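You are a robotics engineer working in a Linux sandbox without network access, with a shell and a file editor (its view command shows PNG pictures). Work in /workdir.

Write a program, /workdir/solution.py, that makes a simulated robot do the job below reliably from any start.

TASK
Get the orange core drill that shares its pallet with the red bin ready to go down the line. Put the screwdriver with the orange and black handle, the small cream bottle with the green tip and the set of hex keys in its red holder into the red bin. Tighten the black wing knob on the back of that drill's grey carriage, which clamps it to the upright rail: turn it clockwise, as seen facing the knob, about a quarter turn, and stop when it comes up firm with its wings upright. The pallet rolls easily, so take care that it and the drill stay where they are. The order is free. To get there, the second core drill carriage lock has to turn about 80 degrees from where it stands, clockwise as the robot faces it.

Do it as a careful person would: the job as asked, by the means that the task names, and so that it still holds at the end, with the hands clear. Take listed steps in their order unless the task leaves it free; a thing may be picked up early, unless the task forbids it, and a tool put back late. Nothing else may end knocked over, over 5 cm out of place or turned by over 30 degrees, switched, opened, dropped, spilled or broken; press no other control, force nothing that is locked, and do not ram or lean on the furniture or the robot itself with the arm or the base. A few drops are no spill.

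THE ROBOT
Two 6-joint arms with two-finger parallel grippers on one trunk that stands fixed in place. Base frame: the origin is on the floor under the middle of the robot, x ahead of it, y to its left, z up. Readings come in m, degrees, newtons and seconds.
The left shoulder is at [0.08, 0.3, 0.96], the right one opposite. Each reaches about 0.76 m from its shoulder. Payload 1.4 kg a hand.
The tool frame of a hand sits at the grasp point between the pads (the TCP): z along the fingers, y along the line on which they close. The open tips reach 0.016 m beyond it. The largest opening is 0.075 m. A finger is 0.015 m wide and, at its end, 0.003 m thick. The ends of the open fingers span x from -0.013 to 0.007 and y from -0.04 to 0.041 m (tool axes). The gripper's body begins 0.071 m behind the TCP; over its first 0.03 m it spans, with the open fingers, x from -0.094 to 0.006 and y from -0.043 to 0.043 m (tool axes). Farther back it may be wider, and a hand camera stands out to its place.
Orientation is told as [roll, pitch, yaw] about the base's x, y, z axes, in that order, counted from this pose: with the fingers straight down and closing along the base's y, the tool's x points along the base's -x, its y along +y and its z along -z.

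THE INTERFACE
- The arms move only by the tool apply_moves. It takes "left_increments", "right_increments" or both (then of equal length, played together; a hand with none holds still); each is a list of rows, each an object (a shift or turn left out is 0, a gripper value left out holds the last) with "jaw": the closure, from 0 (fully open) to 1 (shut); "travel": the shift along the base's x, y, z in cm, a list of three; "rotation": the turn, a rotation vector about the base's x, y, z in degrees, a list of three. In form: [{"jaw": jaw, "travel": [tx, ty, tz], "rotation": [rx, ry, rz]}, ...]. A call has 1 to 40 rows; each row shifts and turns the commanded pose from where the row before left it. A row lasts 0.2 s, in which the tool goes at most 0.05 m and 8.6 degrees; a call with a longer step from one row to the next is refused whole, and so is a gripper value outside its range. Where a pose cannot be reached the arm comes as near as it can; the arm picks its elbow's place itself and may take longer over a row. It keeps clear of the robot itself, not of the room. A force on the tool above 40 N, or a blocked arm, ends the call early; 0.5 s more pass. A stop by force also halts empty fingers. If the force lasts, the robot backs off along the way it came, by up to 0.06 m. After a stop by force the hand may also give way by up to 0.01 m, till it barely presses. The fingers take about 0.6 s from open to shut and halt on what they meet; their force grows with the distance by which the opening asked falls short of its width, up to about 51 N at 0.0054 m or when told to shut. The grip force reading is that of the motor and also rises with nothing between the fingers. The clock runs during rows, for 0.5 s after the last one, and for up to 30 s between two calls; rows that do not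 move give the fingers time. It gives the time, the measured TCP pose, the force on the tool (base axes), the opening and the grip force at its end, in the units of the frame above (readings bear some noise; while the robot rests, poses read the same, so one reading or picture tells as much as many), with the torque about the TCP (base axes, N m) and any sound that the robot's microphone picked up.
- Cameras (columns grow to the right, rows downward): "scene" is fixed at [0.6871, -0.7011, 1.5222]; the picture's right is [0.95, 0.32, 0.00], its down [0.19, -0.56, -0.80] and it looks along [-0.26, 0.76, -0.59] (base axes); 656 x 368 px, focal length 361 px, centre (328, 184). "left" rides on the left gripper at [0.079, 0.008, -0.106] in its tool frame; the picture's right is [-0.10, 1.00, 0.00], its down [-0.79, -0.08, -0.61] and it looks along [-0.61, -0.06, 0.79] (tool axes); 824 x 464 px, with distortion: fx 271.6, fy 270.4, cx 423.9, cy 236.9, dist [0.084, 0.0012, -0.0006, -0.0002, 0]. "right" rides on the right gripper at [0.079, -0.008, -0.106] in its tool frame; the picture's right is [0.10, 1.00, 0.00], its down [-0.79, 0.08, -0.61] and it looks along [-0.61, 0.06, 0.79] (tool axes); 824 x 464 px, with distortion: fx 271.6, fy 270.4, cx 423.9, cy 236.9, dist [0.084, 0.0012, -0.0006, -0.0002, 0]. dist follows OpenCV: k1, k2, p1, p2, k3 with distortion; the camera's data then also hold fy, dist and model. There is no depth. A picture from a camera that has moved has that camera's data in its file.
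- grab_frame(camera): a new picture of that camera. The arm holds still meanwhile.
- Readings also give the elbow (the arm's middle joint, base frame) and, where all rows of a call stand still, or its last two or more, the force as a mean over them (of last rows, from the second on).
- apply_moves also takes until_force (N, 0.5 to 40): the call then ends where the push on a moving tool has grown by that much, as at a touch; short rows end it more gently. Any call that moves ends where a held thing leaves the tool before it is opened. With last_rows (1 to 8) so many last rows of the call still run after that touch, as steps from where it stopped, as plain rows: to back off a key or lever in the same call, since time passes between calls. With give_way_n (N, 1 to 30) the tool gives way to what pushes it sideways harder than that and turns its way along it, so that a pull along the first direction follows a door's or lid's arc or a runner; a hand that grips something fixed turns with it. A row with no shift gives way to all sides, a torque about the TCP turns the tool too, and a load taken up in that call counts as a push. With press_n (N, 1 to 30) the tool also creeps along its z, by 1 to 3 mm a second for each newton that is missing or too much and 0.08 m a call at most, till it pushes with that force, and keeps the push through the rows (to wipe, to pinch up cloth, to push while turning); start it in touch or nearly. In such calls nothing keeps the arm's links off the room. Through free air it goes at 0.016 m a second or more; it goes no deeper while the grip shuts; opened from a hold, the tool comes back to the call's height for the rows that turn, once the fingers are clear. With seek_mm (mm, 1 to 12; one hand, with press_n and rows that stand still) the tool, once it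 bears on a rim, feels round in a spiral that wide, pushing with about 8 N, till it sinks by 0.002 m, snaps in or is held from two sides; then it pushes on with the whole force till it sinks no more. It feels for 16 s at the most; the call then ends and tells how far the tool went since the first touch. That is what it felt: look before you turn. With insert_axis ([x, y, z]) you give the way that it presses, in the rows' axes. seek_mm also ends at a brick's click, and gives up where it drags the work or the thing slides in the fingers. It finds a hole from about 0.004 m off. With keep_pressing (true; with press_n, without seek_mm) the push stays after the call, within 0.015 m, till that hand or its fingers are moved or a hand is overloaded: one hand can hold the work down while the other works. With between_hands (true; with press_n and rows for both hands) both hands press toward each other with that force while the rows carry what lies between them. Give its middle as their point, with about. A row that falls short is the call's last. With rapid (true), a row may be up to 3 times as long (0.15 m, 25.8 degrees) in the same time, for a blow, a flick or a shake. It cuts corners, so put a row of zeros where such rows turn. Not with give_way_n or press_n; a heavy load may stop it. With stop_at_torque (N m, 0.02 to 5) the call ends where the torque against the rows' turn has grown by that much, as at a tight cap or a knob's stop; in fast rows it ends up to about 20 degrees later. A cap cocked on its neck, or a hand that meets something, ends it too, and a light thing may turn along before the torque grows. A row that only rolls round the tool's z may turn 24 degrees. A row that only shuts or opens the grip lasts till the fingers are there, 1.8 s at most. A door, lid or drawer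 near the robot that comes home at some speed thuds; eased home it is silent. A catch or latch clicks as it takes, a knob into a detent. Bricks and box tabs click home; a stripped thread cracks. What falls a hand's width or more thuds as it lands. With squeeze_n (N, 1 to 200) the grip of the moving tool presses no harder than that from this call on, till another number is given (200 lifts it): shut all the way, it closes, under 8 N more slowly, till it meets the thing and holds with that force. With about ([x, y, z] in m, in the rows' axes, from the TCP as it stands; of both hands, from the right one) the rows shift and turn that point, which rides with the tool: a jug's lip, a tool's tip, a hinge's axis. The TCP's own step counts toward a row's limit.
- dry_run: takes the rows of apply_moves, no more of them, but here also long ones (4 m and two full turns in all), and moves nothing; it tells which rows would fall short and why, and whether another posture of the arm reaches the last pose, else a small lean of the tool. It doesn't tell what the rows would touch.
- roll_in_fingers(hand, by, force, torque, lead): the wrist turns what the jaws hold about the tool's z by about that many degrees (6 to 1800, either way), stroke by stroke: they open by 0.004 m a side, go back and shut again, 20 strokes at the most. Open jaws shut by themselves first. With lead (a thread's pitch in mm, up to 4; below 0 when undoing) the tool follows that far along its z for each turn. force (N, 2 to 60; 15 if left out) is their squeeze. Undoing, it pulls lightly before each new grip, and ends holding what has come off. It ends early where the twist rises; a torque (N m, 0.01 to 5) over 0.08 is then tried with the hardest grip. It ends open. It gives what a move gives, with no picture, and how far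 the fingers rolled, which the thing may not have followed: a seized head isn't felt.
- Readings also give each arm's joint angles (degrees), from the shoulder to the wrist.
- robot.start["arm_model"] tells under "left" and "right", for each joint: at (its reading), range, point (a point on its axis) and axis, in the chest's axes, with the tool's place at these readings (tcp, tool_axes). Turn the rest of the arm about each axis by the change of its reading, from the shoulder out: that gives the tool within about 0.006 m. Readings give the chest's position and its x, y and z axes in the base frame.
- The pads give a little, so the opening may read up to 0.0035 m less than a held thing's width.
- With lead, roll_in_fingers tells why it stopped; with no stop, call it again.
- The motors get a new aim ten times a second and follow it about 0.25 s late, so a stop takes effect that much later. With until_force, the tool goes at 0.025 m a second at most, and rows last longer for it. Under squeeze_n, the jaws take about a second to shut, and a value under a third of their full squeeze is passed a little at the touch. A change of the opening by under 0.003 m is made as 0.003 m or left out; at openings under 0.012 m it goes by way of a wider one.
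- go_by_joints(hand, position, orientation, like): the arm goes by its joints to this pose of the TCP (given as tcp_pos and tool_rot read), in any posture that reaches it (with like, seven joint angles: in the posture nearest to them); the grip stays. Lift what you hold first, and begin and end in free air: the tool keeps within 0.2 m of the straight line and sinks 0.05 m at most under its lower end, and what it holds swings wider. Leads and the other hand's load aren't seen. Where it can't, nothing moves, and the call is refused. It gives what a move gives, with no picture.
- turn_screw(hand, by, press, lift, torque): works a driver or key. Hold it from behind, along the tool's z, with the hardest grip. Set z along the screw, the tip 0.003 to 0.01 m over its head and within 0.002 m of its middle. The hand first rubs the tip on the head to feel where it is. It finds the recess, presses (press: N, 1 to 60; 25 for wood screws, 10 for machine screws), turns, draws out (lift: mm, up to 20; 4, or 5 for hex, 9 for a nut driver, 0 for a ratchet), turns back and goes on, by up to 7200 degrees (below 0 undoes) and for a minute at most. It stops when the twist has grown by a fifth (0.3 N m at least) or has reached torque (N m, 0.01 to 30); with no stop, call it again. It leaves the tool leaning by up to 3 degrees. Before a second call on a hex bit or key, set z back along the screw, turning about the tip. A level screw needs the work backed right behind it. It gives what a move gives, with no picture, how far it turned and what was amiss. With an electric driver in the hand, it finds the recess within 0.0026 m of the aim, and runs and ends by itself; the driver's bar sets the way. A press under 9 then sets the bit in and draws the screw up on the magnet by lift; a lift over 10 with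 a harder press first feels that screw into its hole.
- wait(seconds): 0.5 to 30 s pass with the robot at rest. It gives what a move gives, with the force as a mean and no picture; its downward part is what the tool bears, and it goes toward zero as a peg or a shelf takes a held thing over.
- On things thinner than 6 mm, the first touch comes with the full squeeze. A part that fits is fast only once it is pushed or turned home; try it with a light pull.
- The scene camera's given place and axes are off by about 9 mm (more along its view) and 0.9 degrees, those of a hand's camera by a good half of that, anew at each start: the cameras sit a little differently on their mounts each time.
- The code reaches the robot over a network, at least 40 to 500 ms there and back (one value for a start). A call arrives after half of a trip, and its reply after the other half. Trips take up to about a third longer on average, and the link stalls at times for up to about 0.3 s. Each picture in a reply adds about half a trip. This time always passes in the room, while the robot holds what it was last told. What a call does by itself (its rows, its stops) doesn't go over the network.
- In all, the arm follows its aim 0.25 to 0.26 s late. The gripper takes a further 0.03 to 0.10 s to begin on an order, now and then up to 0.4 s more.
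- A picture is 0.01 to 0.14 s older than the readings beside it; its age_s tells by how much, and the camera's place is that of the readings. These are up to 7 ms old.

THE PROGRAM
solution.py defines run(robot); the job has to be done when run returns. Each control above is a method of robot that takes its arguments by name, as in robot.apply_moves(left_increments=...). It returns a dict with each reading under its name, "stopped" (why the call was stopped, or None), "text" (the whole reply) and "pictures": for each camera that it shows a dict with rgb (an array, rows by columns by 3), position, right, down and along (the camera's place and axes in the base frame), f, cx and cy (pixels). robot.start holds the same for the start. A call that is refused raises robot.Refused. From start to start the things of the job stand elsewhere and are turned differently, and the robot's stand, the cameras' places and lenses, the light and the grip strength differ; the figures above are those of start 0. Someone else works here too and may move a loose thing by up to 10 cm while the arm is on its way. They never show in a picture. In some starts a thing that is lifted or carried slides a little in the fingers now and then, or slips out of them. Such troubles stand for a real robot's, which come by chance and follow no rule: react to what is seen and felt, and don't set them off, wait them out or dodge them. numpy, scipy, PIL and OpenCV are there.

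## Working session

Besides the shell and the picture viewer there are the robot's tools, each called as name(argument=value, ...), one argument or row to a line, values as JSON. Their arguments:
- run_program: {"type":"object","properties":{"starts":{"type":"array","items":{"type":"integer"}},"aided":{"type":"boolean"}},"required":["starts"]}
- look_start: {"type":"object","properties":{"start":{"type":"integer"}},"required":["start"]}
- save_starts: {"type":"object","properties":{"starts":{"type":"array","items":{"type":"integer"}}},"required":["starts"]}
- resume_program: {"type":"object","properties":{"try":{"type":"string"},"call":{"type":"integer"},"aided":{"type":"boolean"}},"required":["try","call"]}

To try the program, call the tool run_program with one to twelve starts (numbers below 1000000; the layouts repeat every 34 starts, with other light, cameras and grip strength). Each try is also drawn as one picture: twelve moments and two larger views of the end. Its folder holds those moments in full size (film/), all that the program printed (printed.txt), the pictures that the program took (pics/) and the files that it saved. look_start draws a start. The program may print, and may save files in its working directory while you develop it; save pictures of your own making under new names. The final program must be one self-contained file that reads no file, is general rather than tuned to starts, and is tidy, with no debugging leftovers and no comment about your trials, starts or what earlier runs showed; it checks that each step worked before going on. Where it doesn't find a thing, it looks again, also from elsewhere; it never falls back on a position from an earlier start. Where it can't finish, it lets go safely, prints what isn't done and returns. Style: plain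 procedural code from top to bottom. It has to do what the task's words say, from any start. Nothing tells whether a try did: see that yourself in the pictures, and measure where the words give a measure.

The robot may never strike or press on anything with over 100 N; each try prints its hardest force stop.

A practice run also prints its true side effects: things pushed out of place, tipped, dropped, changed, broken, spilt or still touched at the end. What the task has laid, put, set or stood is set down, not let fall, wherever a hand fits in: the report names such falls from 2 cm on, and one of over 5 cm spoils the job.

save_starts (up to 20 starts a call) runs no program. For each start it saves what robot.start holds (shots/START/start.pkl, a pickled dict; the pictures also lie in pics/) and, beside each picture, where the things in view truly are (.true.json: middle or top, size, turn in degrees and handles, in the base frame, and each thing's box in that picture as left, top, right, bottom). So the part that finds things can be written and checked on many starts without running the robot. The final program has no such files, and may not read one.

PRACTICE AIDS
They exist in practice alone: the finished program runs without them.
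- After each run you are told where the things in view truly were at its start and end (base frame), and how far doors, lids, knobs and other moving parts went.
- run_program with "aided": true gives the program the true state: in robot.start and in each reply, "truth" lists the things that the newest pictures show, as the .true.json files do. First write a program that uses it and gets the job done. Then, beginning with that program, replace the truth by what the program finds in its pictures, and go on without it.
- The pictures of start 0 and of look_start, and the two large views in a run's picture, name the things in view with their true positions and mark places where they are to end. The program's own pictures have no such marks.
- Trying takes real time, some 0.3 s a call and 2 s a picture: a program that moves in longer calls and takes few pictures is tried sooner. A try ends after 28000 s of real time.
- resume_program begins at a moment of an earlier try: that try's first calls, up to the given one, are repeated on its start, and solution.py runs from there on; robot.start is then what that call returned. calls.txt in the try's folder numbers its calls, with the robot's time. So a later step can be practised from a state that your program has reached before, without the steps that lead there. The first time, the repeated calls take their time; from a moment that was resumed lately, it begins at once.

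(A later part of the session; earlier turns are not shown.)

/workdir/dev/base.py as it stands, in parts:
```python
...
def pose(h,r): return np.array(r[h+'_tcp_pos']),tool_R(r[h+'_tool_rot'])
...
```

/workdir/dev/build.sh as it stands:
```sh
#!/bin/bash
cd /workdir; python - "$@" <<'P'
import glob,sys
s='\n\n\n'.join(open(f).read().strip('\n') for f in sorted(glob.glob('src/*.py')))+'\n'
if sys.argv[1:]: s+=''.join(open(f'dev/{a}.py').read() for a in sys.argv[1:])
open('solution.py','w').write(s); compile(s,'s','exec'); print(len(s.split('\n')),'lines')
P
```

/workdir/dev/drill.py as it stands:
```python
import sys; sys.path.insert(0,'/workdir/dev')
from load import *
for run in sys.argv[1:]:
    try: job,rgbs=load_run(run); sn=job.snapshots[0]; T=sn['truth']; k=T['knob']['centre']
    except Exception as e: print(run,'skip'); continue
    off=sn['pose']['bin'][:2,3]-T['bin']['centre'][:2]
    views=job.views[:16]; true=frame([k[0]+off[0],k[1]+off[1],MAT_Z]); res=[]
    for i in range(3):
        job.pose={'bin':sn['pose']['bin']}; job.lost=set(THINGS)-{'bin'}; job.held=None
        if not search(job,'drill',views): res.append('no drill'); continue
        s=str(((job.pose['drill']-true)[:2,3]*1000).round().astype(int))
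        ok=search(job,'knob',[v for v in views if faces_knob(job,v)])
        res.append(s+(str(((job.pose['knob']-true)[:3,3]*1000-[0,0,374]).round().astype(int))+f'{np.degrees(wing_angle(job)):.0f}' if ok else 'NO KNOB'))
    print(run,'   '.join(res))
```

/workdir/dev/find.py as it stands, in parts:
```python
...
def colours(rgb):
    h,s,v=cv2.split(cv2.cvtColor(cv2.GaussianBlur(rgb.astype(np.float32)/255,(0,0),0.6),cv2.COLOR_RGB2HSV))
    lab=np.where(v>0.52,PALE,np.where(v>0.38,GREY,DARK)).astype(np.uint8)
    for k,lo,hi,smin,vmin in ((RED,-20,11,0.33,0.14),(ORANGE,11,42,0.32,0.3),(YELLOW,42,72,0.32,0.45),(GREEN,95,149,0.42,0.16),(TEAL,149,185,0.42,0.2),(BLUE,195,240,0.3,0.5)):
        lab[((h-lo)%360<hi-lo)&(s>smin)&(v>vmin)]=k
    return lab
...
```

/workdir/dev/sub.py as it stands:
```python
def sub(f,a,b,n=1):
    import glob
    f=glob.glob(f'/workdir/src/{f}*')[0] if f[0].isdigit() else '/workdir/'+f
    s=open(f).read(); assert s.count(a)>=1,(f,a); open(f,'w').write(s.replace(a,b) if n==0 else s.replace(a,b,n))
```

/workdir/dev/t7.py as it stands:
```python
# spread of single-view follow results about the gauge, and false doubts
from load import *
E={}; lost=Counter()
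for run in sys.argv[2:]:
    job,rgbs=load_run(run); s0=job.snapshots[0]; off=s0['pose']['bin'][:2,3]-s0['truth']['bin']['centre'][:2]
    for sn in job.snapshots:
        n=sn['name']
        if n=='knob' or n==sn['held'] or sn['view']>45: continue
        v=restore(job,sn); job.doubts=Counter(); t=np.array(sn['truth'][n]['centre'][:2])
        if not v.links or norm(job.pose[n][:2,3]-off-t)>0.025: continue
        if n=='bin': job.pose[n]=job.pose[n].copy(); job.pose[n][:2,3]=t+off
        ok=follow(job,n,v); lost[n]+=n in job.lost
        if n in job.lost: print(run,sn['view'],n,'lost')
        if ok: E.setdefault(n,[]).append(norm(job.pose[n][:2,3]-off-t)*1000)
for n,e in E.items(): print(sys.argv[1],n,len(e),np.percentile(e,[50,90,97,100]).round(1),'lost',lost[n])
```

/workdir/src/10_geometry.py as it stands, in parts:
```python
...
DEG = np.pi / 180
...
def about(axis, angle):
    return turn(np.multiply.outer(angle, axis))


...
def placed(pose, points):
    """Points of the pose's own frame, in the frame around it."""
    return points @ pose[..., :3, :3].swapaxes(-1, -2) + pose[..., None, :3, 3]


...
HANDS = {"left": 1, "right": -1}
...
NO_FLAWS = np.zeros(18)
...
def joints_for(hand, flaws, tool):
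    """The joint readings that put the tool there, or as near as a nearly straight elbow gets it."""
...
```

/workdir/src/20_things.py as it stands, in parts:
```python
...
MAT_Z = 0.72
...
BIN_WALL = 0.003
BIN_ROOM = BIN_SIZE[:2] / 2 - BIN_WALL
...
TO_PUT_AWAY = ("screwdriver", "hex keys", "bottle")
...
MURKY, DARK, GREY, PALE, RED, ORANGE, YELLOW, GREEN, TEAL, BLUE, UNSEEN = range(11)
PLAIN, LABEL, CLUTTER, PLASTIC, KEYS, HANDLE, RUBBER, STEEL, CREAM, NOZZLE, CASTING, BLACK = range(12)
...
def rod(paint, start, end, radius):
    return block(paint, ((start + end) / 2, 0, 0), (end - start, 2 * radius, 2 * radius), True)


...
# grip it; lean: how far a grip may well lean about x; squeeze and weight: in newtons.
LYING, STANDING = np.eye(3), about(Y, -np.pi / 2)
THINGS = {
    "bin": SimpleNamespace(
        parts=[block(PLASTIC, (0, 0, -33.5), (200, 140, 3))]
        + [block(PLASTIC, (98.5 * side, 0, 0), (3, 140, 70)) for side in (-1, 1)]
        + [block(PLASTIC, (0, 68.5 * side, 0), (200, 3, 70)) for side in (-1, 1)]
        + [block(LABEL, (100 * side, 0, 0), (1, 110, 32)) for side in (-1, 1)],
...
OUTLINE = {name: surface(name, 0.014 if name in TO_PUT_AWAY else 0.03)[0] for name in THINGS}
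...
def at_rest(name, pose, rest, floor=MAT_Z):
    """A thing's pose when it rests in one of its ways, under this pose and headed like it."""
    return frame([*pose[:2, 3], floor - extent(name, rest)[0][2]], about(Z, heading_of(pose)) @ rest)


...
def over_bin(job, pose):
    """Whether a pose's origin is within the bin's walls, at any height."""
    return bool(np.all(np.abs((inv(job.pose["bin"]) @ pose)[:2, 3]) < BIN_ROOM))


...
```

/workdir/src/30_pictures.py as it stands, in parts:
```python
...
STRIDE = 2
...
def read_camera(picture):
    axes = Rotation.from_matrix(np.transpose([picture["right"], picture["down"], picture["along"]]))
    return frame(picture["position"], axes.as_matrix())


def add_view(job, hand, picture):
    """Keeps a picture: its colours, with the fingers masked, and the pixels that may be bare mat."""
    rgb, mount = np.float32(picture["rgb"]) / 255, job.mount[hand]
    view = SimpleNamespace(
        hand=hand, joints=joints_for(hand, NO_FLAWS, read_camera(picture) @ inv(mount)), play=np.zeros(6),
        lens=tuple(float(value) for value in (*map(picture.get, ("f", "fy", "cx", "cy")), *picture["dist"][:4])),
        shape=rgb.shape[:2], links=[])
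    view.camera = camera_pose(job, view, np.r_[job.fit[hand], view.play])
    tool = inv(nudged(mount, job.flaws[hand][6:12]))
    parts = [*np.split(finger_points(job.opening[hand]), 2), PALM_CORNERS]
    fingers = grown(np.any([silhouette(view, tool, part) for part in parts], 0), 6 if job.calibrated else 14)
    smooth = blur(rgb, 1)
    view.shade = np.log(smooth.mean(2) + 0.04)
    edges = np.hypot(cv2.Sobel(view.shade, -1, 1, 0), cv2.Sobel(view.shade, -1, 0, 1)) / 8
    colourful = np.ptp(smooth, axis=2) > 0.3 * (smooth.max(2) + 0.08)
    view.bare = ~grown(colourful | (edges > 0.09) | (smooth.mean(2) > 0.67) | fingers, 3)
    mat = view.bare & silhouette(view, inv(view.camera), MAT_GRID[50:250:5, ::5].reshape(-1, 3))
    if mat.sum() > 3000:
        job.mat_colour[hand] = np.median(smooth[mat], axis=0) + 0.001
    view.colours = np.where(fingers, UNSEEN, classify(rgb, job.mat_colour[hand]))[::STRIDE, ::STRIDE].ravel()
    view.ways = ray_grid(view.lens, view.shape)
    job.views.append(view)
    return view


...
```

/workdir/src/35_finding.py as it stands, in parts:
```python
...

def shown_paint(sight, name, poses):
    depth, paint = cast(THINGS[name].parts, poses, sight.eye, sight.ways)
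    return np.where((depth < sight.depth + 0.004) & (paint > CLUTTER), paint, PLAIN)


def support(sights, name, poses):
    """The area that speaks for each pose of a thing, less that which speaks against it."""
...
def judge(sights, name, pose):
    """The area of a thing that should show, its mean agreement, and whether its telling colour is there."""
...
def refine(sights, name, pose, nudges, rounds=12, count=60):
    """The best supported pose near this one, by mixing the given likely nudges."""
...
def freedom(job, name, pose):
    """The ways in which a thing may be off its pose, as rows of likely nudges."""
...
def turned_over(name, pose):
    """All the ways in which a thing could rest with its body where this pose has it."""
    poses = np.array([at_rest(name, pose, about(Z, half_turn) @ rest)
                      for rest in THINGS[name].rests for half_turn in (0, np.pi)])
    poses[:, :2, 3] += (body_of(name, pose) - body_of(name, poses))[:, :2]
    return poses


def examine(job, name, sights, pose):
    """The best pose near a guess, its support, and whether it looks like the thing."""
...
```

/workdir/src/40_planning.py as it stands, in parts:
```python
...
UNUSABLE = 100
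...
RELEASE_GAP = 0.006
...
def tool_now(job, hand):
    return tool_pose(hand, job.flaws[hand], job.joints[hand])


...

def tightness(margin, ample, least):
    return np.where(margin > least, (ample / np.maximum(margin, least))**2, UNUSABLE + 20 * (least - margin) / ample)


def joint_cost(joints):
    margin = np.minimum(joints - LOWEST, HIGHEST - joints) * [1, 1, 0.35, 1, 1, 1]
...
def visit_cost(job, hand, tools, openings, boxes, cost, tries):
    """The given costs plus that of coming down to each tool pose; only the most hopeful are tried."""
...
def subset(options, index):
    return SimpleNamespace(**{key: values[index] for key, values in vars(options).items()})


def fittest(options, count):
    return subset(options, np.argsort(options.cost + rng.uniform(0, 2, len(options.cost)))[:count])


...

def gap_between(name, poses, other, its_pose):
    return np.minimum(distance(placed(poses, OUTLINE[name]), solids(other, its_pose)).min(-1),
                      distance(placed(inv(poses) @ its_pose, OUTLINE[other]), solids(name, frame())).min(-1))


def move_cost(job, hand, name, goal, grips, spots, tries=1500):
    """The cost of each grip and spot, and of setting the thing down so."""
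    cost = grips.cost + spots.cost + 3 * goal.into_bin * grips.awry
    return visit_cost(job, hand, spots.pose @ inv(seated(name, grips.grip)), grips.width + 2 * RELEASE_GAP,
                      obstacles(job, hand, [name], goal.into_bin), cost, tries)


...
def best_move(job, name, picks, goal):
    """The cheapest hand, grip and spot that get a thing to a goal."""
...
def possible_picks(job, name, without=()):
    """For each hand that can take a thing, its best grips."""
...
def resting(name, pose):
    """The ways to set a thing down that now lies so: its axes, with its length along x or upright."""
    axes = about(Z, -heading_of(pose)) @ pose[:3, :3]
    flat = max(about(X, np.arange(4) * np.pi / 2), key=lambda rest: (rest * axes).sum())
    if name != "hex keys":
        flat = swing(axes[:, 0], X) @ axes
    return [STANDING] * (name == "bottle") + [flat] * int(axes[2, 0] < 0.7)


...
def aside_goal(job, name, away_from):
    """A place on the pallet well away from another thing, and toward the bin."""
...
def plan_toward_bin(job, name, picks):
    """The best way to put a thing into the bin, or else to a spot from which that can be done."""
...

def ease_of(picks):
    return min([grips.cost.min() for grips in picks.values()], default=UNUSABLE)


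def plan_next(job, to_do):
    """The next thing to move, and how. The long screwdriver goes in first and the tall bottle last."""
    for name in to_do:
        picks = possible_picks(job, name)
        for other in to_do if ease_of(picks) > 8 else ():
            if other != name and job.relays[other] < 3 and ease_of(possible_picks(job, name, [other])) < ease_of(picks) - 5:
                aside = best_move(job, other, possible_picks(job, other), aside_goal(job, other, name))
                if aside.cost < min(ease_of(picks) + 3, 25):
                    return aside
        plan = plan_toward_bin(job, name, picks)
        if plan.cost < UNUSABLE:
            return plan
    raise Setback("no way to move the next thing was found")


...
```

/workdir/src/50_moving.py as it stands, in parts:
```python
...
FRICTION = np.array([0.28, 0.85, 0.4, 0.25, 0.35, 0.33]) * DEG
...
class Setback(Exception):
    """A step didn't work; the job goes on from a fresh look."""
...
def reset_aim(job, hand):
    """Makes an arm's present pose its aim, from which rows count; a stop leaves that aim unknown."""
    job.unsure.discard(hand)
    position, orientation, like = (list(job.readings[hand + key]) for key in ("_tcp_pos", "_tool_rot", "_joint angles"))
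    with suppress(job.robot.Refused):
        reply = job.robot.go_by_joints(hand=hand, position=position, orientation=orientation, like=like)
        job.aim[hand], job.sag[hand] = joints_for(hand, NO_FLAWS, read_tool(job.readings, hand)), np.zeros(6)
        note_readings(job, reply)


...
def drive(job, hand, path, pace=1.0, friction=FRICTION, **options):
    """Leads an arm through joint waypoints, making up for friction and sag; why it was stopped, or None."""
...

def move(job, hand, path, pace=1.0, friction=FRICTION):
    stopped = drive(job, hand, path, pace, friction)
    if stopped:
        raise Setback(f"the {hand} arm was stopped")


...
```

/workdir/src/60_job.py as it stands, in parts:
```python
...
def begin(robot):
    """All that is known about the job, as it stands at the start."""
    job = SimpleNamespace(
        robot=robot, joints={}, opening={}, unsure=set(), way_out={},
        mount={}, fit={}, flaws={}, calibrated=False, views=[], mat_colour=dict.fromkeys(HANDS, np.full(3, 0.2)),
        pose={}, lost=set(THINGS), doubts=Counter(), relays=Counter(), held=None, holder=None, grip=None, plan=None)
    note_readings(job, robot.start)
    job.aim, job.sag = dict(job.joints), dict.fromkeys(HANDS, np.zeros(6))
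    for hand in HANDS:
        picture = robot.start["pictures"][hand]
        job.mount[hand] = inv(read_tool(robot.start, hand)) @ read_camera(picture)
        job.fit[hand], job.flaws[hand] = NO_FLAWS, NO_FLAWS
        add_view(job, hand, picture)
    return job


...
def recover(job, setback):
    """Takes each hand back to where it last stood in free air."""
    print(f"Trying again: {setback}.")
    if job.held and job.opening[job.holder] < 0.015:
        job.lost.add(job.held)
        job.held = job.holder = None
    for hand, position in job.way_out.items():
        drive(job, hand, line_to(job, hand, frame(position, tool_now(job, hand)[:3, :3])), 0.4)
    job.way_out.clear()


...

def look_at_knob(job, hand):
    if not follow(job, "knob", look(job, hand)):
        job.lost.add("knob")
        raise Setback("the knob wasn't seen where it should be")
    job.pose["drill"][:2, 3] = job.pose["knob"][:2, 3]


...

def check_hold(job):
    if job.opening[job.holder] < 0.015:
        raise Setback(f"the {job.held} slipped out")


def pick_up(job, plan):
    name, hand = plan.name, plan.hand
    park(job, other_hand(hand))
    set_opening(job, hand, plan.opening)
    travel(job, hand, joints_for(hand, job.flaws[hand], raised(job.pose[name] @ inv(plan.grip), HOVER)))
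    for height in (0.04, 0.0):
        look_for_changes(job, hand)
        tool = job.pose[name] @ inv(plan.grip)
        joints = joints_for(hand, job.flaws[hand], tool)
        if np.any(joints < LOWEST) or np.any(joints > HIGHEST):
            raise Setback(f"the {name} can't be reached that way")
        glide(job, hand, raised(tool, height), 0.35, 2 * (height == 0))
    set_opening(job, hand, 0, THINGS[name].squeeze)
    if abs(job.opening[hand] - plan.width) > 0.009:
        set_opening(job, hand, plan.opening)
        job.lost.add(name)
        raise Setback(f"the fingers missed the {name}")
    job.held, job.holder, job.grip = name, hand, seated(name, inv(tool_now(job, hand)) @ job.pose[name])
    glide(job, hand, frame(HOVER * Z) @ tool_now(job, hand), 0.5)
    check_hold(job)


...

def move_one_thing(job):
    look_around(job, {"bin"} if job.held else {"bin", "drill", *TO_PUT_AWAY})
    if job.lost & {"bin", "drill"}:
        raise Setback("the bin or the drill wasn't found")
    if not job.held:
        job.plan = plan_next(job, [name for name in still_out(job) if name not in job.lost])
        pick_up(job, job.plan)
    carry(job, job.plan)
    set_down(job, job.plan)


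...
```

View /workdir/out/a.png

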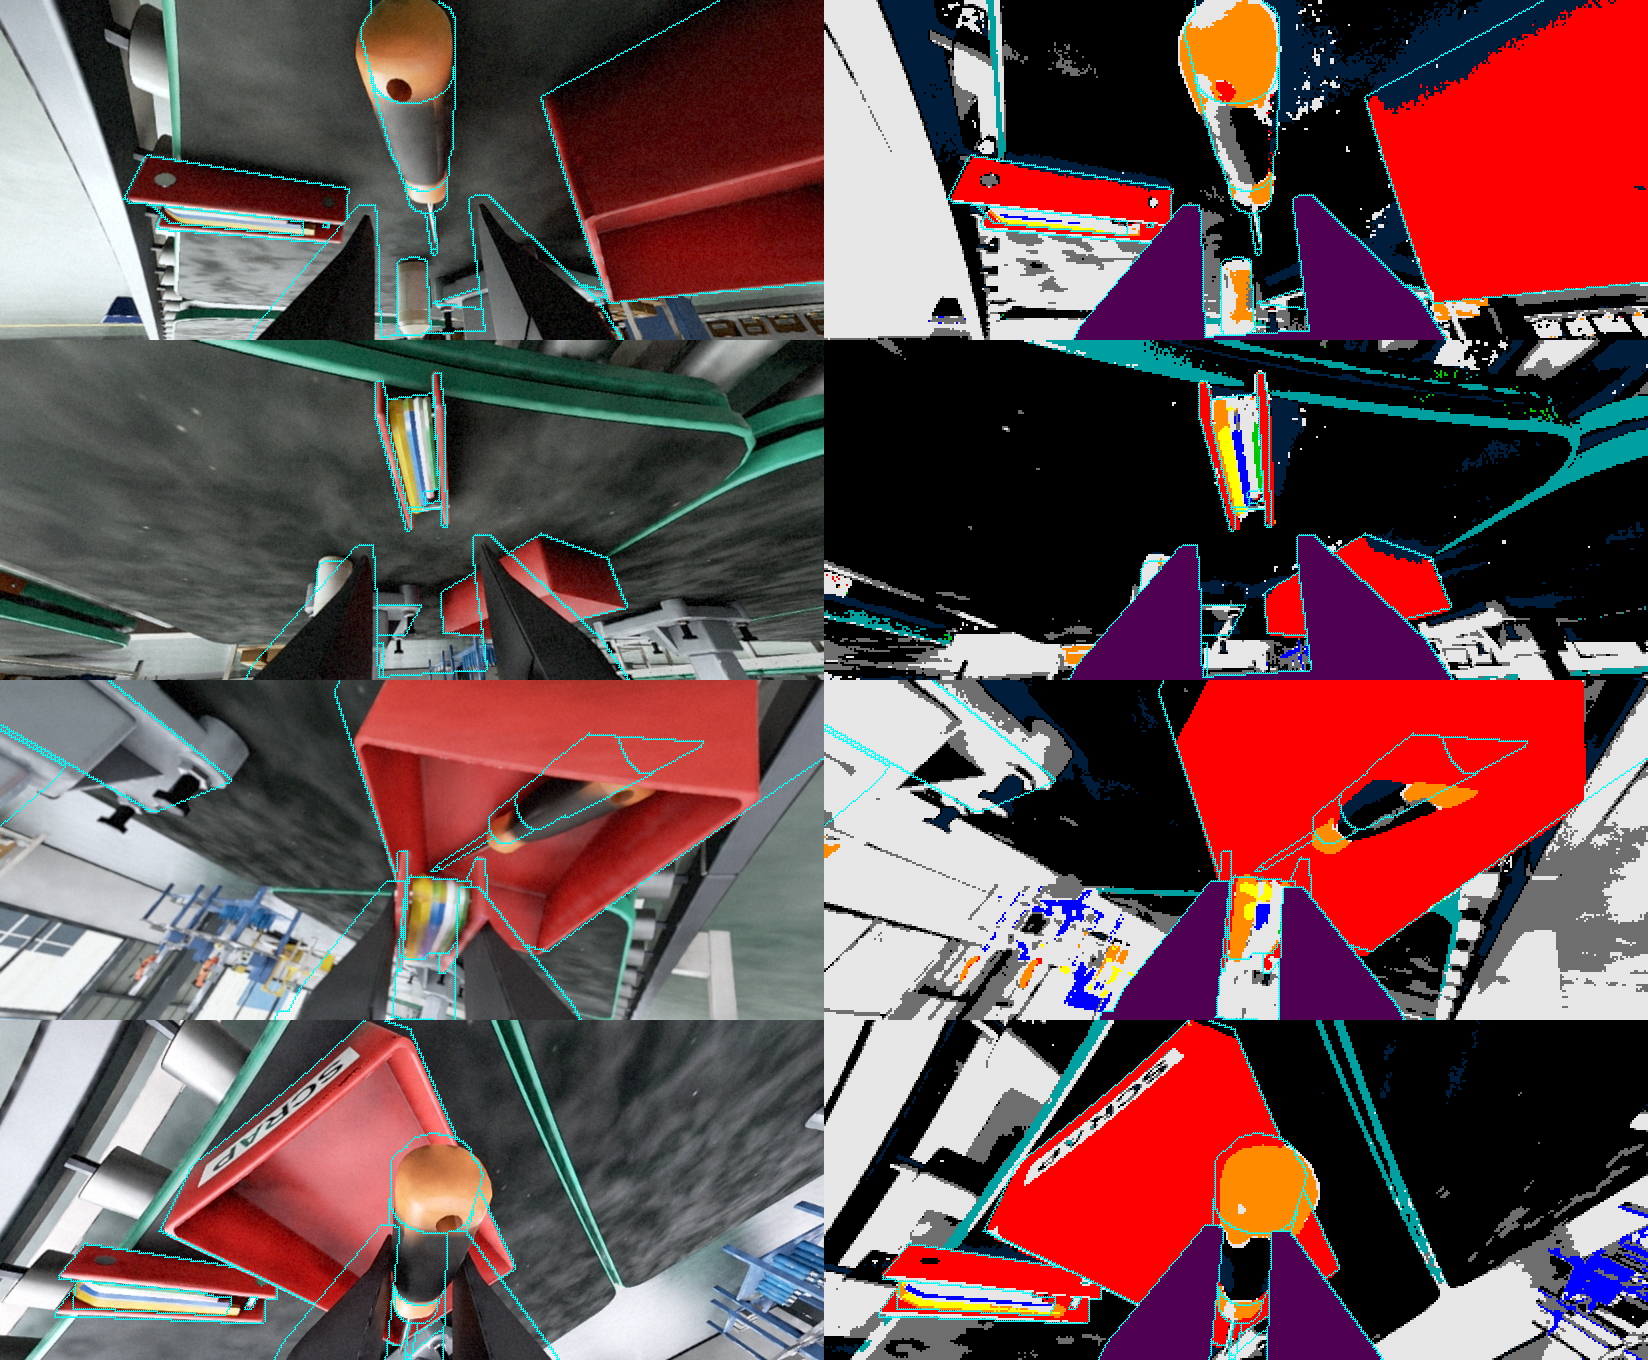

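```bash
cd /workdir && export OMP_NUM_THREADS=1 && python - <<'P'
import sys; sys.path.insert(0,'/workdir/dev')
from sub import sub
sub('35','''    steady = refine(near, name, pose, freedom(job, name, pose))
    shifted = refine(near, name, steady, 4 * freedom(job, name, pose))
    best = shifted if support(near, name, shifted) > support(near, name, steady) + 120 + 0.04 * area else steady
    verdict = judge(near, name, best)
''','''    best = refine(near, name, pose, freedom(job, name, pose))
    shifted = refine(near, name, best, 4 * freedom(job, name, pose))
    if (support(near, name, shifted) > support(near, name, best) + 120 + 0.04 * area
            and judge(near, name, shifted).agreement > judge(near, name, best).agreement + 0.04):
        best = shifted
    verdict = judge(near, name, best)
''')
sub('35','''    if name in job.pose and over_bin(job, job.pose[name]):
        found.append(examine(job, name, sights, job.pose[name]))
    if found and name in TO_PUT_AWAY:
        likeliest = max(found, key=lambda find: find.support)
        found += [examine(job, name, sights, pose) for pose in turned_over(name, likeliest.pose)]
    found = [find for find in found if find.fits and find.support > 0]
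''','''    was_put_in = name in TO_PUT_AWAY and name in job.pose and down_in_bin(job, name)
    if was_put_in:
        found.append(examine(job, name, sights, job.pose[name]))
    if found and name in TO_PUT_AWAY:
        likeliest = max(found, key=lambda find: find.support)
        found += [examine(job, name, sights, pose) for pose in turned_over(name, likeliest.pose)]
    found = [find for find in found if find.fits and find.support > 0]
    if was_put_in:
        # Unless it plainly shows elsewhere, it is covered by the others or shows only red on red.
        found.append(SimpleNamespace(pose=job.pose[name], support=PLAIN_SUPPORT))
''')
sub('35','''GOOD_AGREEMENT = 0.3
''','''GOOD_AGREEMENT = 0.3
AMPLE_SUPPORT = 2000
''')
sub('35','support=PLAIN_SUPPORT','support=AMPLE_SUPPORT')
sub('20','''def in_bin(job, name):
    """Whether a thing is known to be down in the bin, and not lying across a wall."""
    if job.lost & {name, "bin"} or name == job.held:
        return False
    points = placed(inv(job.pose["bin"]) @ job.pose[name], OUTLINE[name])
    return bool(over_bin(job, job.pose[name]) and np.all(np.abs(points[:, :2]) < BIN_ROOM + 0.02)
                and points[:, 2].min() < 0.01)''','''def down_in_bin(job, name):
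    """Whether a thing's last pose is down in the bin, and not across a wall."""
    points = placed(inv(job.pose["bin"]) @ job.pose[name], OUTLINE[name])
    return bool(over_bin(job, job.pose[name]) and np.all(np.abs(points[:, :2]) < BIN_ROOM + 0.02)
                and points[:, 2].min() < 0.01)


def in_bin(job, name):
    """Whether a thing is known to lie in the bin now."""
    return not job.lost & {name, "bin"} and name != job.held and down_in_bin(job, name)''')
sub('60','''default=0) == 5:''','''default=0) == 7:''')
P
cd dev; R="017_start40 017_start35 017_start42 017_start46 017_start47 017_start50 016_start4"; python t7.py new $R > ../out/t7a.txt & python t7.py new2 017_start34 017_start36 017_start41 017_start52 016_start11 016_start33 > ../out/t7b.txt; wait; cat ../out/t7?.txt; grep -v "jaw" ../runs/017_start43/log.txt | cut -c1-175 | sed -n '/^\[  7[12]/,/^\[  80/p' | head -50
```

```text
017_start46 25 screwdriver lost
new bin 120 [1.4 3.2 4.  5.9] lost 0
new screwdriver 66 [3.5 4.9 5.6 9.7] lost 1
new hex keys 69 [ 1.6  5.2  8.4 14.2] lost 0
new bottle 73 [ 2.5  4.2  5.1 16.5] lost 0
016_start11 28 hex keys lost
new2 bin 104 [1.7 3.1 4.2 6.6] lost 0
new2 screwdriver 54 [ 3.3  5.5  7.  12.4] lost 0
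new2 bottle 98 [1.8 3.  3.9 4.4] lost 0
new2 hex keys 82 [2.1 3.3 7.6 8.8] lost 1
[  710]   glide left [516.4 176.4 856. ] err [-2.2 -0.1  1.4] 0.3 F [-0.6, 0.2, -2.1] w 45.9
[  710] look 118 left links 1 play 0.1: bin -14,-2,0 0.2 | knob LOST | bott -13,-3,0 | hex  -13,-3,0 -0.8 | scre -12,-0,4 0.4 
[  710] PLAN call 285 hex keys left bin=False cost 22.6 tilt 50 open 59 spot [489.  -73.7 735.7] drop 2
[  723] look 119 left links 0 play 0.0: bin -13,-2,0 -0.1 | knob LOST | bott -12,-4,0 | hex  -11,-4,0 -0.8 | scre -11,-1,4 0.1 
[  728]   glide left [669.4  68.1 782.7] err [-0.9  0.7  2.2] 0.3 F [0.1, 0.1, 1.0] w 59.1
[  728] look 120 left links 0 play 0.0: bin -12,-3,0 0.1 | knob LOST | bott -10,-4,0 | hex  -11,-4,0 -0.8 | scre -10,-1,4 0.3 
[  734]   glide left [675.6  70.2 744.2] err [-0.4  0.6 -1.6] 0.1 F [-10.8, 1.8, 2.7] w 59.1
[  736]    TRUTH moved hex keys [10. -3.  1.] tilt 4 
[  738]   glide left [676.6  71.  835.8] err [-6.1 -4.9  0.1] 1.2 F [-5.8, 1.0, -3.0] w 35.7
[  746] look 121 left links 6 play 0.9: bin -12,-2,0 0.3 | knob LOST | bott -10,-4,0 | hex  -17,0,14 -0.2 | scre -10,1,4 0.5 grip [-22.9  -0.   38.4]
[  746] PLAN call 296 hex keys left bin=False cost 6.2 tilt 50 open 59 spot [488.9 -76.  735.5] drop 2
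[  754]   glide left [445.9 -69.  820.5] err [-1.3  1.3 -3. ] 0.4 F [-2.8, 4.5, -1.5] w 35.7
[  759]   glide left [445.9 -69.  745.5] err [ 8.4 -3.  16. ] 3.0 F [-4.2, 3.5, 4.4] w 35.7
[  759] SETBACK call 301 something was in the way of the hex keys
[  762] look 122 left links 6 play 1.1: bin -13,-2,0 0.6 | knob LOST | bott -12,-0,0 | hex  -18,0,11 0.5 | scre -11,1,4 0.8 grip [-22.1   0.   39.3]
[  762] PLAN call 304 hex keys left bin=False cost 7.7 tilt 50 open 59 spot [506.3 -57.9 735.7] drop 2
[  769] look 123 left links 6 play 1.2: bin -12,-1,0 0.6 | knob LOST | bott -12,-0,0 | hex  -18,-0,11 -0.4 | scre -10,2,4 0.8 grip [-22.1   0.   39.3]
[  769] PLAN call 306 hex keys left bin=False cost 6.7 tilt 50 open 59 spot [507.5 -56.8 735.7] drop 2
[  776]   glide left [463.8 -60.2 821.3] err [-1.3  0.7  0.4] 0.2 F [-3.3, 5.4, -2.0] w 35.7
[  780]   glide left [463.8 -60.2 746.3] err [ 5.6 -1.6 13.9] 2.4 F [-6.1, 5.2, 4.4] w 35.7
[  782]    TRUTH moved hex keys [-1.  0. -3.] tilt 6 
[  783]    TRUTH moved hex keys [-1.  0. -6.] tilt 0 
[  784]   glide left [465.1 -60.5 776.9] err [ 0.6 -0.7  2.1] 0.5 F [1.2, -0.6, -1.3] w 48.6
[  786]   glide left [465.7 -61.3 839. ] err [-0.6  1.5  0.6] 0.2 F [0.6, -0.4, -1.4] w 48.6
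[  786] look 124 left links 6 play 0.8: bin -12,-1,0 1.2 | knob LOST | bott -13,-1,0 | hex  -18,-1,0 0.1 | scre -10,2,4 1.4 
[  786] PLAN call 314 hex keys left bin=True cost 4.4 tilt 34 open 67 spot [525.   90.4 747.1] drop 10
[  794] look 125 left links 6 play 0.4: bin -13,-2,0 1.6 | knob LOST | bott -14,-1,0 | hex  -17,-1,0 -0.5 | scre -11,1,4 1.8 
[  799]   glide left [517.7 -57.3 778.8] err [-1.5  2.2 -0.7] 0.3 F [0.0, -0.6, 2.4] w 66.6
[  799] look 126 left links 6 play 1.4: bin -12,-1,0 1.5 | knob LOST | bott -13,-1,0 | hex  -15,-1,0 0.1 | scre -10,2,4 1.8 
[  807]   glide left [520.  -57.4 738.8] err [-2.5  1.5 -2.7] 0.3 F [-3.3, 3.0, 2.5] w 66.6
```

```bash
cd /workdir && python - <<'P'
import sys; sys.path.insert(0,'/workdir/dev')
from sub import sub
sub('50','''def move(job, hand, path, pace=1.0, friction=FRICTION):
    stopped = drive(job, hand, path, pace, friction)
    if stopped:
''','''def has_slipped(job):
    return bool(job.held) and job.opening[job.holder] < 0.015


def move(job, hand, path, pace=1.0, friction=FRICTION):
    """Drives an arm, and gives the step up if it is stopped or loses what it holds."""
    stopped = drive(job, hand, path, pace, friction)
    if has_slipped(job):
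        raise Setback(f"the {job.held} slipped out")
    if stopped:
''')
sub('60','''    if job.held and job.opening[job.holder] < 0.015:
''','''    if has_slipped(job):
''')
sub('60','''def check_hold(job):
    if job.opening[job.holder] < 0.015:
        raise Setback(f"the {job.held} slipped out")


''','')
s=open('/workdir/src/60_job.py').read(); print(s.count('check_hold'))
s=s.replace('        check_hold(job)\n','').replace('    check_hold(job)\n',''); open('/workdir/src/60_job.py','w').write(s)
P
grep -n check_hold src/*.py dev/*.py; awk 'length>112{print FILENAME":"FNR": "length": "$0}' src/*.py
```

```text
3
src/20_things.py:69: 113:         cue=(KEYS, [ORANGE, YELLOW, BLUE, PALE]), rests=about(X, np.arange(4) * np.pi / 2), span=(-0.042, 0.042),
src/20_things.py:73: 115:                rod(RUBBER, -45, -25, 14), rod(HANDLE, -25, 1, 13), rod(STEEL, 1, 89, 3), rod(RUBBER, 89, 102, 2.5),
src/30_pictures.py:37: 116:     flat = cv2.undistortPoints(grid[:, None], np.array([[fx, 0, cx], [0, fy, cy], [0, 0, 1]]), np.array(distortion))
src/30_pictures.py:73: 113:         lens=tuple(float(value) for value in (*map(picture.get, ("f", "fy", "cx", "cy")), *picture["dist"][:4])),
src/30_pictures.py:122: 115:         if likeness.max() > 0.45 * side**2 * shared[i + half, j + half] and 0 < min(peak) <= max(peak) < 2 * reach:
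src/35_finding.py:36: 119:     areas = (1000 * STRIDE * np.maximum(depth[near], 0.04) / sight.view.lens[0])**2 / norm(sight.ways[:, near], axis=0)
src/35_finding.py:37: 119:     chosen = near[np.searchsorted(np.cumsum(areas), np.linspace(0, 0.9999, count) * areas.sum())[:len(near) and count]]
src/35_finding.py:39: 114:                            depth=sight.depth[chosen], explained=sight.explained[chosen], unit=areas.sum() / count)
src/35_finding.py:120: 115:         cues = np.flatnonzero(np.isin(sight.colours, thing.cue[1]) & (sight.explained < 0.5) & (sight.ways[2] < 0))
src/35_finding.py:172: 116:         alike = (norm(poses[:, :3, 3] - pose[:3, 3], axis=1) < 0.03) & (np.abs(poses[:, :3, 0] @ pose[:3, 0]) > 0.8)
src/40_planning.py:39: 117:     return np.where(margin > least, (ample / np.maximum(margin, least))**2, UNUSABLE + 20 * (least - margin) / ample)
src/40_planning.py:130: 119:     return SimpleNamespace(choices=choices, grip=inv(tools) @ pose, width=width, opening=opening, awry=awry, cost=cost)
src/40_planning.py:192: 124:             np.c_[grips.choices[i], spots.choices[j]], move_cost(job, hand, name, goal, subset(grips, i), subset(spots, j)))
src/40_planning.py:256: 120:         return np.minimum((0.7 * onward + off).min(1), 30 + 50 * norm(poses[:, :2, 3] - job.pose["bin"][:2, 3], axis=1))
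src/40_planning.py:289: 124:             if other != name and job.relays[other] < 3 and ease_of(possible_picks(job, name, [other])) < ease_of(picks) - 5:
src/40_planning.py:306: 123:         cost = spots.cost + np.minimum((norm(change[:, :3], axis=1) / 0.03)**2 + (norm(change[:, 3:], axis=1) / 0.4)**2, 5)
src/40_planning.py:309: 119:         return visit_cost(job, plan.hand, spots.pose @ inv(job.grip), np.full(len(rows), plan.width + 2 * RELEASE_GAP),
src/50_moving.py:43: 120:     position, orientation, like = (list(job.readings[hand + key]) for key in ("_tcp_pos", "_tool_rot", "_joint angles"))
src/60_job.py:13: 113:         mount={}, fit={}, flaws={}, calibrated=False, views=[], mat_colour=dict.fromkeys(HANDS, np.full(3, 0.2)),
src/60_job.py:14: 116:         pose={}, lost=set(THINGS), doubts=Counter(), relays=Counter(), held=None, holder=None, grip=None, plan=None)
src/60_job.py:221: 121:     job.pose[name] = at_rest(name, tool_now(job, hand) @ job.grip, plan.goal.rest, MAT_Z + BIN_WALL * plan.goal.into_bin)
```

```bash
cd /workdir && cp -r src old/src8 && python - <<'P'
import sys; sys.path.insert(0,'/workdir/dev')
from sub import sub
sub('20','''        cue=(KEYS, [ORANGE, YELLOW, BLUE, PALE]), rests=about(X, np.arange(4) * np.pi / 2), span=(-0.042, 0.042),
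        lean=9 * DEG, squeeze=40, weight=2.0),''','''        cue=(KEYS, [ORANGE, YELLOW, BLUE, PALE]), rests=ON_ANY_SIDE, span=(-0.042, 0.042), lean=9 * DEG,
        squeeze=40, weight=2.0),''')
sub('20','''LYING, STANDING = np.eye(3), about(Y, -np.pi / 2)
''','''LYING, STANDING, ON_ANY_SIDE = np.eye(3), about(Y, -np.pi / 2), about(X, np.arange(4) * np.pi / 2)
''')
sub('40','''max(about(X, np.arange(4) * np.pi / 2), key=''','''max(ON_ANY_SIDE, key=''')
sub('20','''               rod(RUBBER, -45, -25, 14), rod(HANDLE, -25, 1, 13), rod(STEEL, 1, 89, 3), rod(RUBBER, 89, 102, 2.5),
''','''               rod(RUBBER, -45, -25, 14), rod(HANDLE, -25, 1, 13), rod(STEEL, 1, 89, 3),
               rod(RUBBER, 89, 102, 2.5),
''')
sub('30','''    flat = cv2.undistortPoints(grid[:, None], np.array([[fx, 0, cx], [0, fy, cy], [0, 0, 1]]), np.array(distortion))
''','''    matrix = np.array([[fx, 0, cx], [0, fy, cy], [0, 0, 1]])
    flat = cv2.undistortPoints(grid[:, None], matrix, np.array(distortion))
''')
sub('30','''    view = SimpleNamespace(
        hand=hand, joints=joints_for(hand, NO_FLAWS, read_camera(picture) @ inv(mount)), play=np.zeros(6),
        lens=tuple(float(value) for value in (*map(picture.get, ("f", "fy", "cx", "cy")), *picture["dist"][:4])),
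        shape=rgb.shape[:2], links=[])
''','''    lens = [picture[key] for key in ("f", "fy", "cx", "cy")] + list(picture["dist"][:4])
    view = SimpleNamespace(hand=hand, joints=joints_for(hand, NO_FLAWS, read_camera(picture) @ inv(mount)),
                           play=np.zeros(6), lens=tuple(map(float, lens)), shape=rgb.shape[:2], links=[])
''')
sub('30','''        if likeness.max() > 0.45 * side**2 * shared[i + half, j + half] and 0 < min(peak) <= max(peak) < 2 * reach:
''','''        is_clear = likeness.max() > 0.45 * side**2 * shared[i + half, j + half]
        if is_clear and 0 < min(peak) <= max(peak) < 2 * reach:
''')
sub('35','''    areas = (1000 * STRIDE * np.maximum(depth[near], 0.04) / sight.view.lens[0])**2 / norm(sight.ways[:, near], axis=0)
    chosen = near[np.searchsorted(np.cumsum(areas), np.linspace(0, 0.9999, count) * areas.sum())[:len(near) and count]]
    return SimpleNamespace(eye=sight.eye, ways=sight.ways[:, chosen], colours=sight.colours[chosen],
                           depth=sight.depth[chosen], explained=sight.explained[chosen], unit=areas.sum() / count)
''','''    spacing = 1000 * STRIDE * np.maximum(depth[near], 0.04) / sight.view.lens[0]
    areas = spacing**2 / norm(sight.ways[:, near], axis=0)
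    if len(near):
        near = near[np.searchsorted(np.cumsum(areas), np.linspace(0, 0.9999, count) * areas.sum())]
    return SimpleNamespace(eye=sight.eye, ways=sight.ways[:, near], colours=sight.colours[near],
                           depth=sight.depth[near], explained=sight.explained[near], unit=areas.sum() / count)
''')
sub('35','''        cues = np.flatnonzero(np.isin(sight.colours, thing.cue[1]) & (sight.explained < 0.5) & (sight.ways[2] < 0))
''','''        unexplained = (sight.explained < 0.5) & (sight.ways[2] < 0)
        cues = np.flatnonzero(np.isin(sight.colours, thing.cue[1]) & unexplained)
''')
sub('35','''        alike = (norm(poses[:, :3, 3] - pose[:3, 3], axis=1) < 0.03) & (np.abs(poses[:, :3, 0] @ pose[:3, 0]) > 0.8)
        scores[alike] = -np.inf
''','''        close, parallel = norm((poses - pose)[:, :3, 3], axis=1) < 0.03, np.abs(poses[:, :3, 0] @ pose[:3, 0]) > 0.8
        scores[close & parallel] = -np.inf
''')
sub('35','''        close, parallel = norm((poses - pose)[:, :3, 3], axis=1) < 0.03, np.abs(poses[:, :3, 0] @ pose[:3, 0]) > 0.8
''','''        close = norm((poses - pose)[:, :3, 3], axis=1) < 0.03
        parallel = np.abs(poses[:, :3, 0] @ pose[:3, 0]) > 0.8
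''')
sub('40','''def tightness(margin, ample, least):
    return np.where(margin > least, (ample / np.maximum(margin, least))**2, UNUSABLE + 20 * (least - margin) / ample)
''','''def tightness(margin, ample, least):
    """The cost of having only this margin."""
    too_small = UNUSABLE + 20 * (least - margin) / ample
    return np.where(margin > least, (ample / np.maximum(margin, least))**2, too_small)
''')
sub('40','''    return SimpleNamespace(choices=choices, grip=inv(tools) @ pose, width=width, opening=opening, awry=awry, cost=cost)
''','''    return SimpleNamespace(choices=choices, grip=inv(tools) @ pose, width=width, opening=opening, awry=awry,
                           cost=cost)
''')
sub('40','''            np.c_[grips.choices[i], spots.choices[j]], move_cost(job, hand, name, goal, subset(grips, i), subset(spots, j)))
''','''            np.c_[grips.choices[i], spots.choices[j]],
            move_cost(job, hand, name, goal, subset(grips, i), subset(spots, j)))
''')
sub('40','''        return np.minimum((0.7 * onward + off).min(1), 30 + 50 * norm(poses[:, :2, 3] - job.pose["bin"][:2, 3], axis=1))
''','''        to_bin = norm((poses - job.pose["bin"])[:, :2, 3], axis=1)
        return np.minimum((0.7 * onward + off).min(1), 30 + 50 * to_bin)
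''')
sub('40','''def plan_next(job, to_do):
    """The next thing to move, and how. The long screwdriver goes in first and the tall bottle last."""
    for name in to_do:
        picks = possible_picks(job, name)
        for other in to_do if ease_of(picks) > 8 else ():
            if other != name and job.relays[other] < 3 and ease_of(possible_picks(job, name, [other])) < ease_of(picks) - 5:
                aside = best_move(job, other, possible_picks(job, other), aside_goal(job, other, name))
                if aside.cost < min(ease_of(picks) + 3, 25):
                    return aside
        plan = plan_toward_bin(job, name, picks)
        if plan.cost < UNUSABLE:
''','''def plan_to_make_room(job, name, pick_cost, others):
    """A way to put aside another thing that makes this one hard to take, or None."""
    for other in others:
        if job.relays[other] < 3 and least_cost(possible_picks(job, name, [other])) < pick_cost - 5:
            aside = best_move(job, other, possible_picks(job, other), aside_goal(job, other, name))
            if aside.cost < min(pick_cost + 3, 25):
                return aside
    return None


def plan_next(job, to_do):
    """The next thing to move, and how. The long screwdriver goes in first and the tall bottle last."""
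    for name in to_do:
        picks = possible_picks(job, name)
        others = [other for other in to_do if other != name and least_cost(picks) > 8]
        plan = plan_to_make_room(job, name, least_cost(picks), others) or plan_toward_bin(job, name, picks)
        if plan.cost < UNUSABLE:
''')
sub('40','def ease_of(picks):','def least_cost(picks):')
sub('40','''        cost = spots.cost + np.minimum((norm(change[:, :3], axis=1) / 0.03)**2 + (norm(change[:, 3:], axis=1) / 0.4)**2, 5)
''','''        cost = spots.cost + np.minimum(((change / np.repeat([0.03, 0.4], 3))**2).sum(1), 5)
''')
sub('40','''        return visit_cost(job, plan.hand, spots.pose @ inv(job.grip), np.full(len(rows), plan.width + 2 * RELEASE_GAP),
                          boxes, cost, 600)
''','''        openings = np.full(len(rows), plan.width + 2 * RELEASE_GAP)
        return visit_cost(job, plan.hand, spots.pose @ inv(job.grip), openings, boxes, cost, 600)
''')
sub('50','''    position, orientation, like = (list(job.readings[hand + key]) for key in ("_tcp_pos", "_tool_rot", "_joint angles"))
    with suppress(job.robot.Refused):
        reply = job.robot.go_by_joints(hand=hand, position=position, orientation=orientation, like=like)
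''','''    with suppress(job.robot.Refused):
        reply = job.robot.go_by_joints(
            hand=hand, position=list(job.readings[hand + "_tcp_pos"]),
            orientation=list(job.readings[hand + "_tool_rot"]), like=list(job.readings[hand + "_joint angles"]))
''')
sub('60','''        robot=robot, joints={}, opening={}, unsure=set(), way_out={},
        mount={}, fit={}, flaws={}, calibrated=False, views=[], mat_colour=dict.fromkeys(HANDS, np.full(3, 0.2)),
        pose={}, lost=set(THINGS), doubts=Counter(), relays=Counter(), held=None, holder=None, grip=None, plan=None)
''','''        robot=robot, joints={}, opening={}, unsure=set(), way_out={},
        mount={}, fit={}, flaws={}, calibrated=False,
        views=[], mat_colour=dict.fromkeys(HANDS, np.full(3, 0.2)),
        pose={}, lost=set(THINGS), doubts=Counter(), relays=Counter(),
        held=None, holder=None, grip=None, plan=None)
''')
sub('60','''    job.pose[name] = at_rest(name, tool_now(job, hand) @ job.grip, plan.goal.rest, MAT_Z + BIN_WALL * plan.goal.into_bin)
''','''    floor = MAT_Z + BIN_WALL * plan.goal.into_bin
    job.pose[name] = at_rest(name, tool_now(job, hand) @ job.grip, plan.goal.rest, floor)
''')
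sub('60','''def pick_up(job, plan):
''','''def pick_up(job, plan):
    """Comes down on the thing with two more looks at it, grips it, checks the grip and lifts it."""
''')
sub('60','''def move_one_thing(job):
''','''def move_one_thing(job):
    """Makes one pick and place, or finishes the one that was begun."""
''')
sub('60','''def look_at_knob(job, hand):
''','''def look_at_knob(job, hand):
    """Brings the knob's place and angle up to date from close by."""
''')
sub('35','''def shown_paint(sight, name, poses):
''','''def shown_paint(sight, name, poses):
    """The paint that each ray would show with the thing at each pose."""
''')
sub('40','''def fittest(options, count):
''','''def fittest(options, count):
    """The cheapest options, with a little chance mixed in for variety."""
''')
sub('40','''def gap_between(name, poses, other, its_pose):
''','''def gap_between(name, poses, other, its_pose):
    """How near a thing at each pose comes to another."""
''')
P
grep -n ease_of src/*.py dev/*.py; awk 'length>112{print FILENAME":"FNR": "length}' src/*.py; dev/build.sh hook; cd dev; export OMP_NUM_THREADS=1; cat plantest.py | head -30; timeout 400 python plantest.py 'range(0,34,9)' | cut -c1-200 & timeout 400 python drill.py 017_start43 017_start40 017_start55 016_start3; wait
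```

```text
1667 lines
exec(open('/workdir/dev/load.py').read())
def describe(job,p):
    tool=job.pose[p.name]@inv(p.grip); t2=p.spot@inv(seated(p.name,p.grip)); tilt=np.degrees(np.arctan2(-tool[2,0],-tool[2,2]))
    drop=p.spot[2,3]+extent(p.name,p.goal.rest)[0][2]-MAT_Z-.003*p.goal.into_bin
    return f"{p.name[:3]}{p.hand[0].upper()}>{'BIN' if p.goal.into_bin else 'mat'} c{p.cost:.0f} t{tilt:.0f}"+(f' drop{drop*1000:.0f}' if drop>0.007 else '')
def settle(p):
    a=p.spot[:3,0]; R=p.spot[:3,:3] if a[2]>.7 else about(Z,np.arctan2(a[1],a[0]))@p.goal.rest
    return frame([*p.spot[:2,3],MAT_Z+.003*p.goal.into_bin-extent(p.name,R)[0][2]],R)
def make(s): return SimpleNamespace(pose=true_poses(s),lost=set(),held=None,flaws={h:NO_FLAWS for h in HANDS},joints={h:mirrored(h,PARKED) for h in HANDS},relays=Counter())
if __name__=='__main__':
  for s in eval(sys.argv[1]):
    job=make(s); o=[]; t=time.time()
    for k in range(10):
        todo=[n for n in TO_PUT_AWAY if not in_bin(job,n)]
        if not todo: break
        try: p=plan_next(job,todo)
        except Setback: o.append('STUCK'); break
        o.append(describe(job,p)); job.pose[p.name]=settle(p); job.relays[p.name]+=not p.goal.into_bin
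    print(s,f'{time.time()-t:.0f}s',' | '.join(o),flush=True)
0 7s scrR>mat c9 t38 | scrL>BIN c7 t21 | hexL>BIN c7 t-20 drop12 | botL>BIN c2 t52
9 8s scrL>BIN c7 t45 drop13 | hexL>mat c32 t51 | hexR>BIN c6 t40 drop13 | botR>BIN c2 t58
18 9s scrR>mat c7 t38 | scrL>BIN c5 t30 | hexL>BIN c6 t42 drop12 | botL>BIN c2 t51
27 14s scrR>mat c7 t17 | scrL>BIN c5 t18 | hexR>mat c9 t43 | hexL>BIN c6 t36 drop15 | botL>BIN c2 t45
017_start43 [-1  5][-2  1 -2]-2   [2 3][-2  0 -2]1   [1 2][-3  1 -1]-1
017_start40 [-2  2][-5  1 -1]1   [0 2][-4  1 -1]2   [-1 -2][-4  2 -1]1
017_start55 [-9 -2][ 0  1 -1]1   [ 0 -2][ 0  2 -1]3   [-2  5][ 1  1 -1]0
016_start3 [-3  1][-4  0 -2]-1   [-2  3][-4  1 -1]-1   [-3  2][-3  1 -2]-1
```

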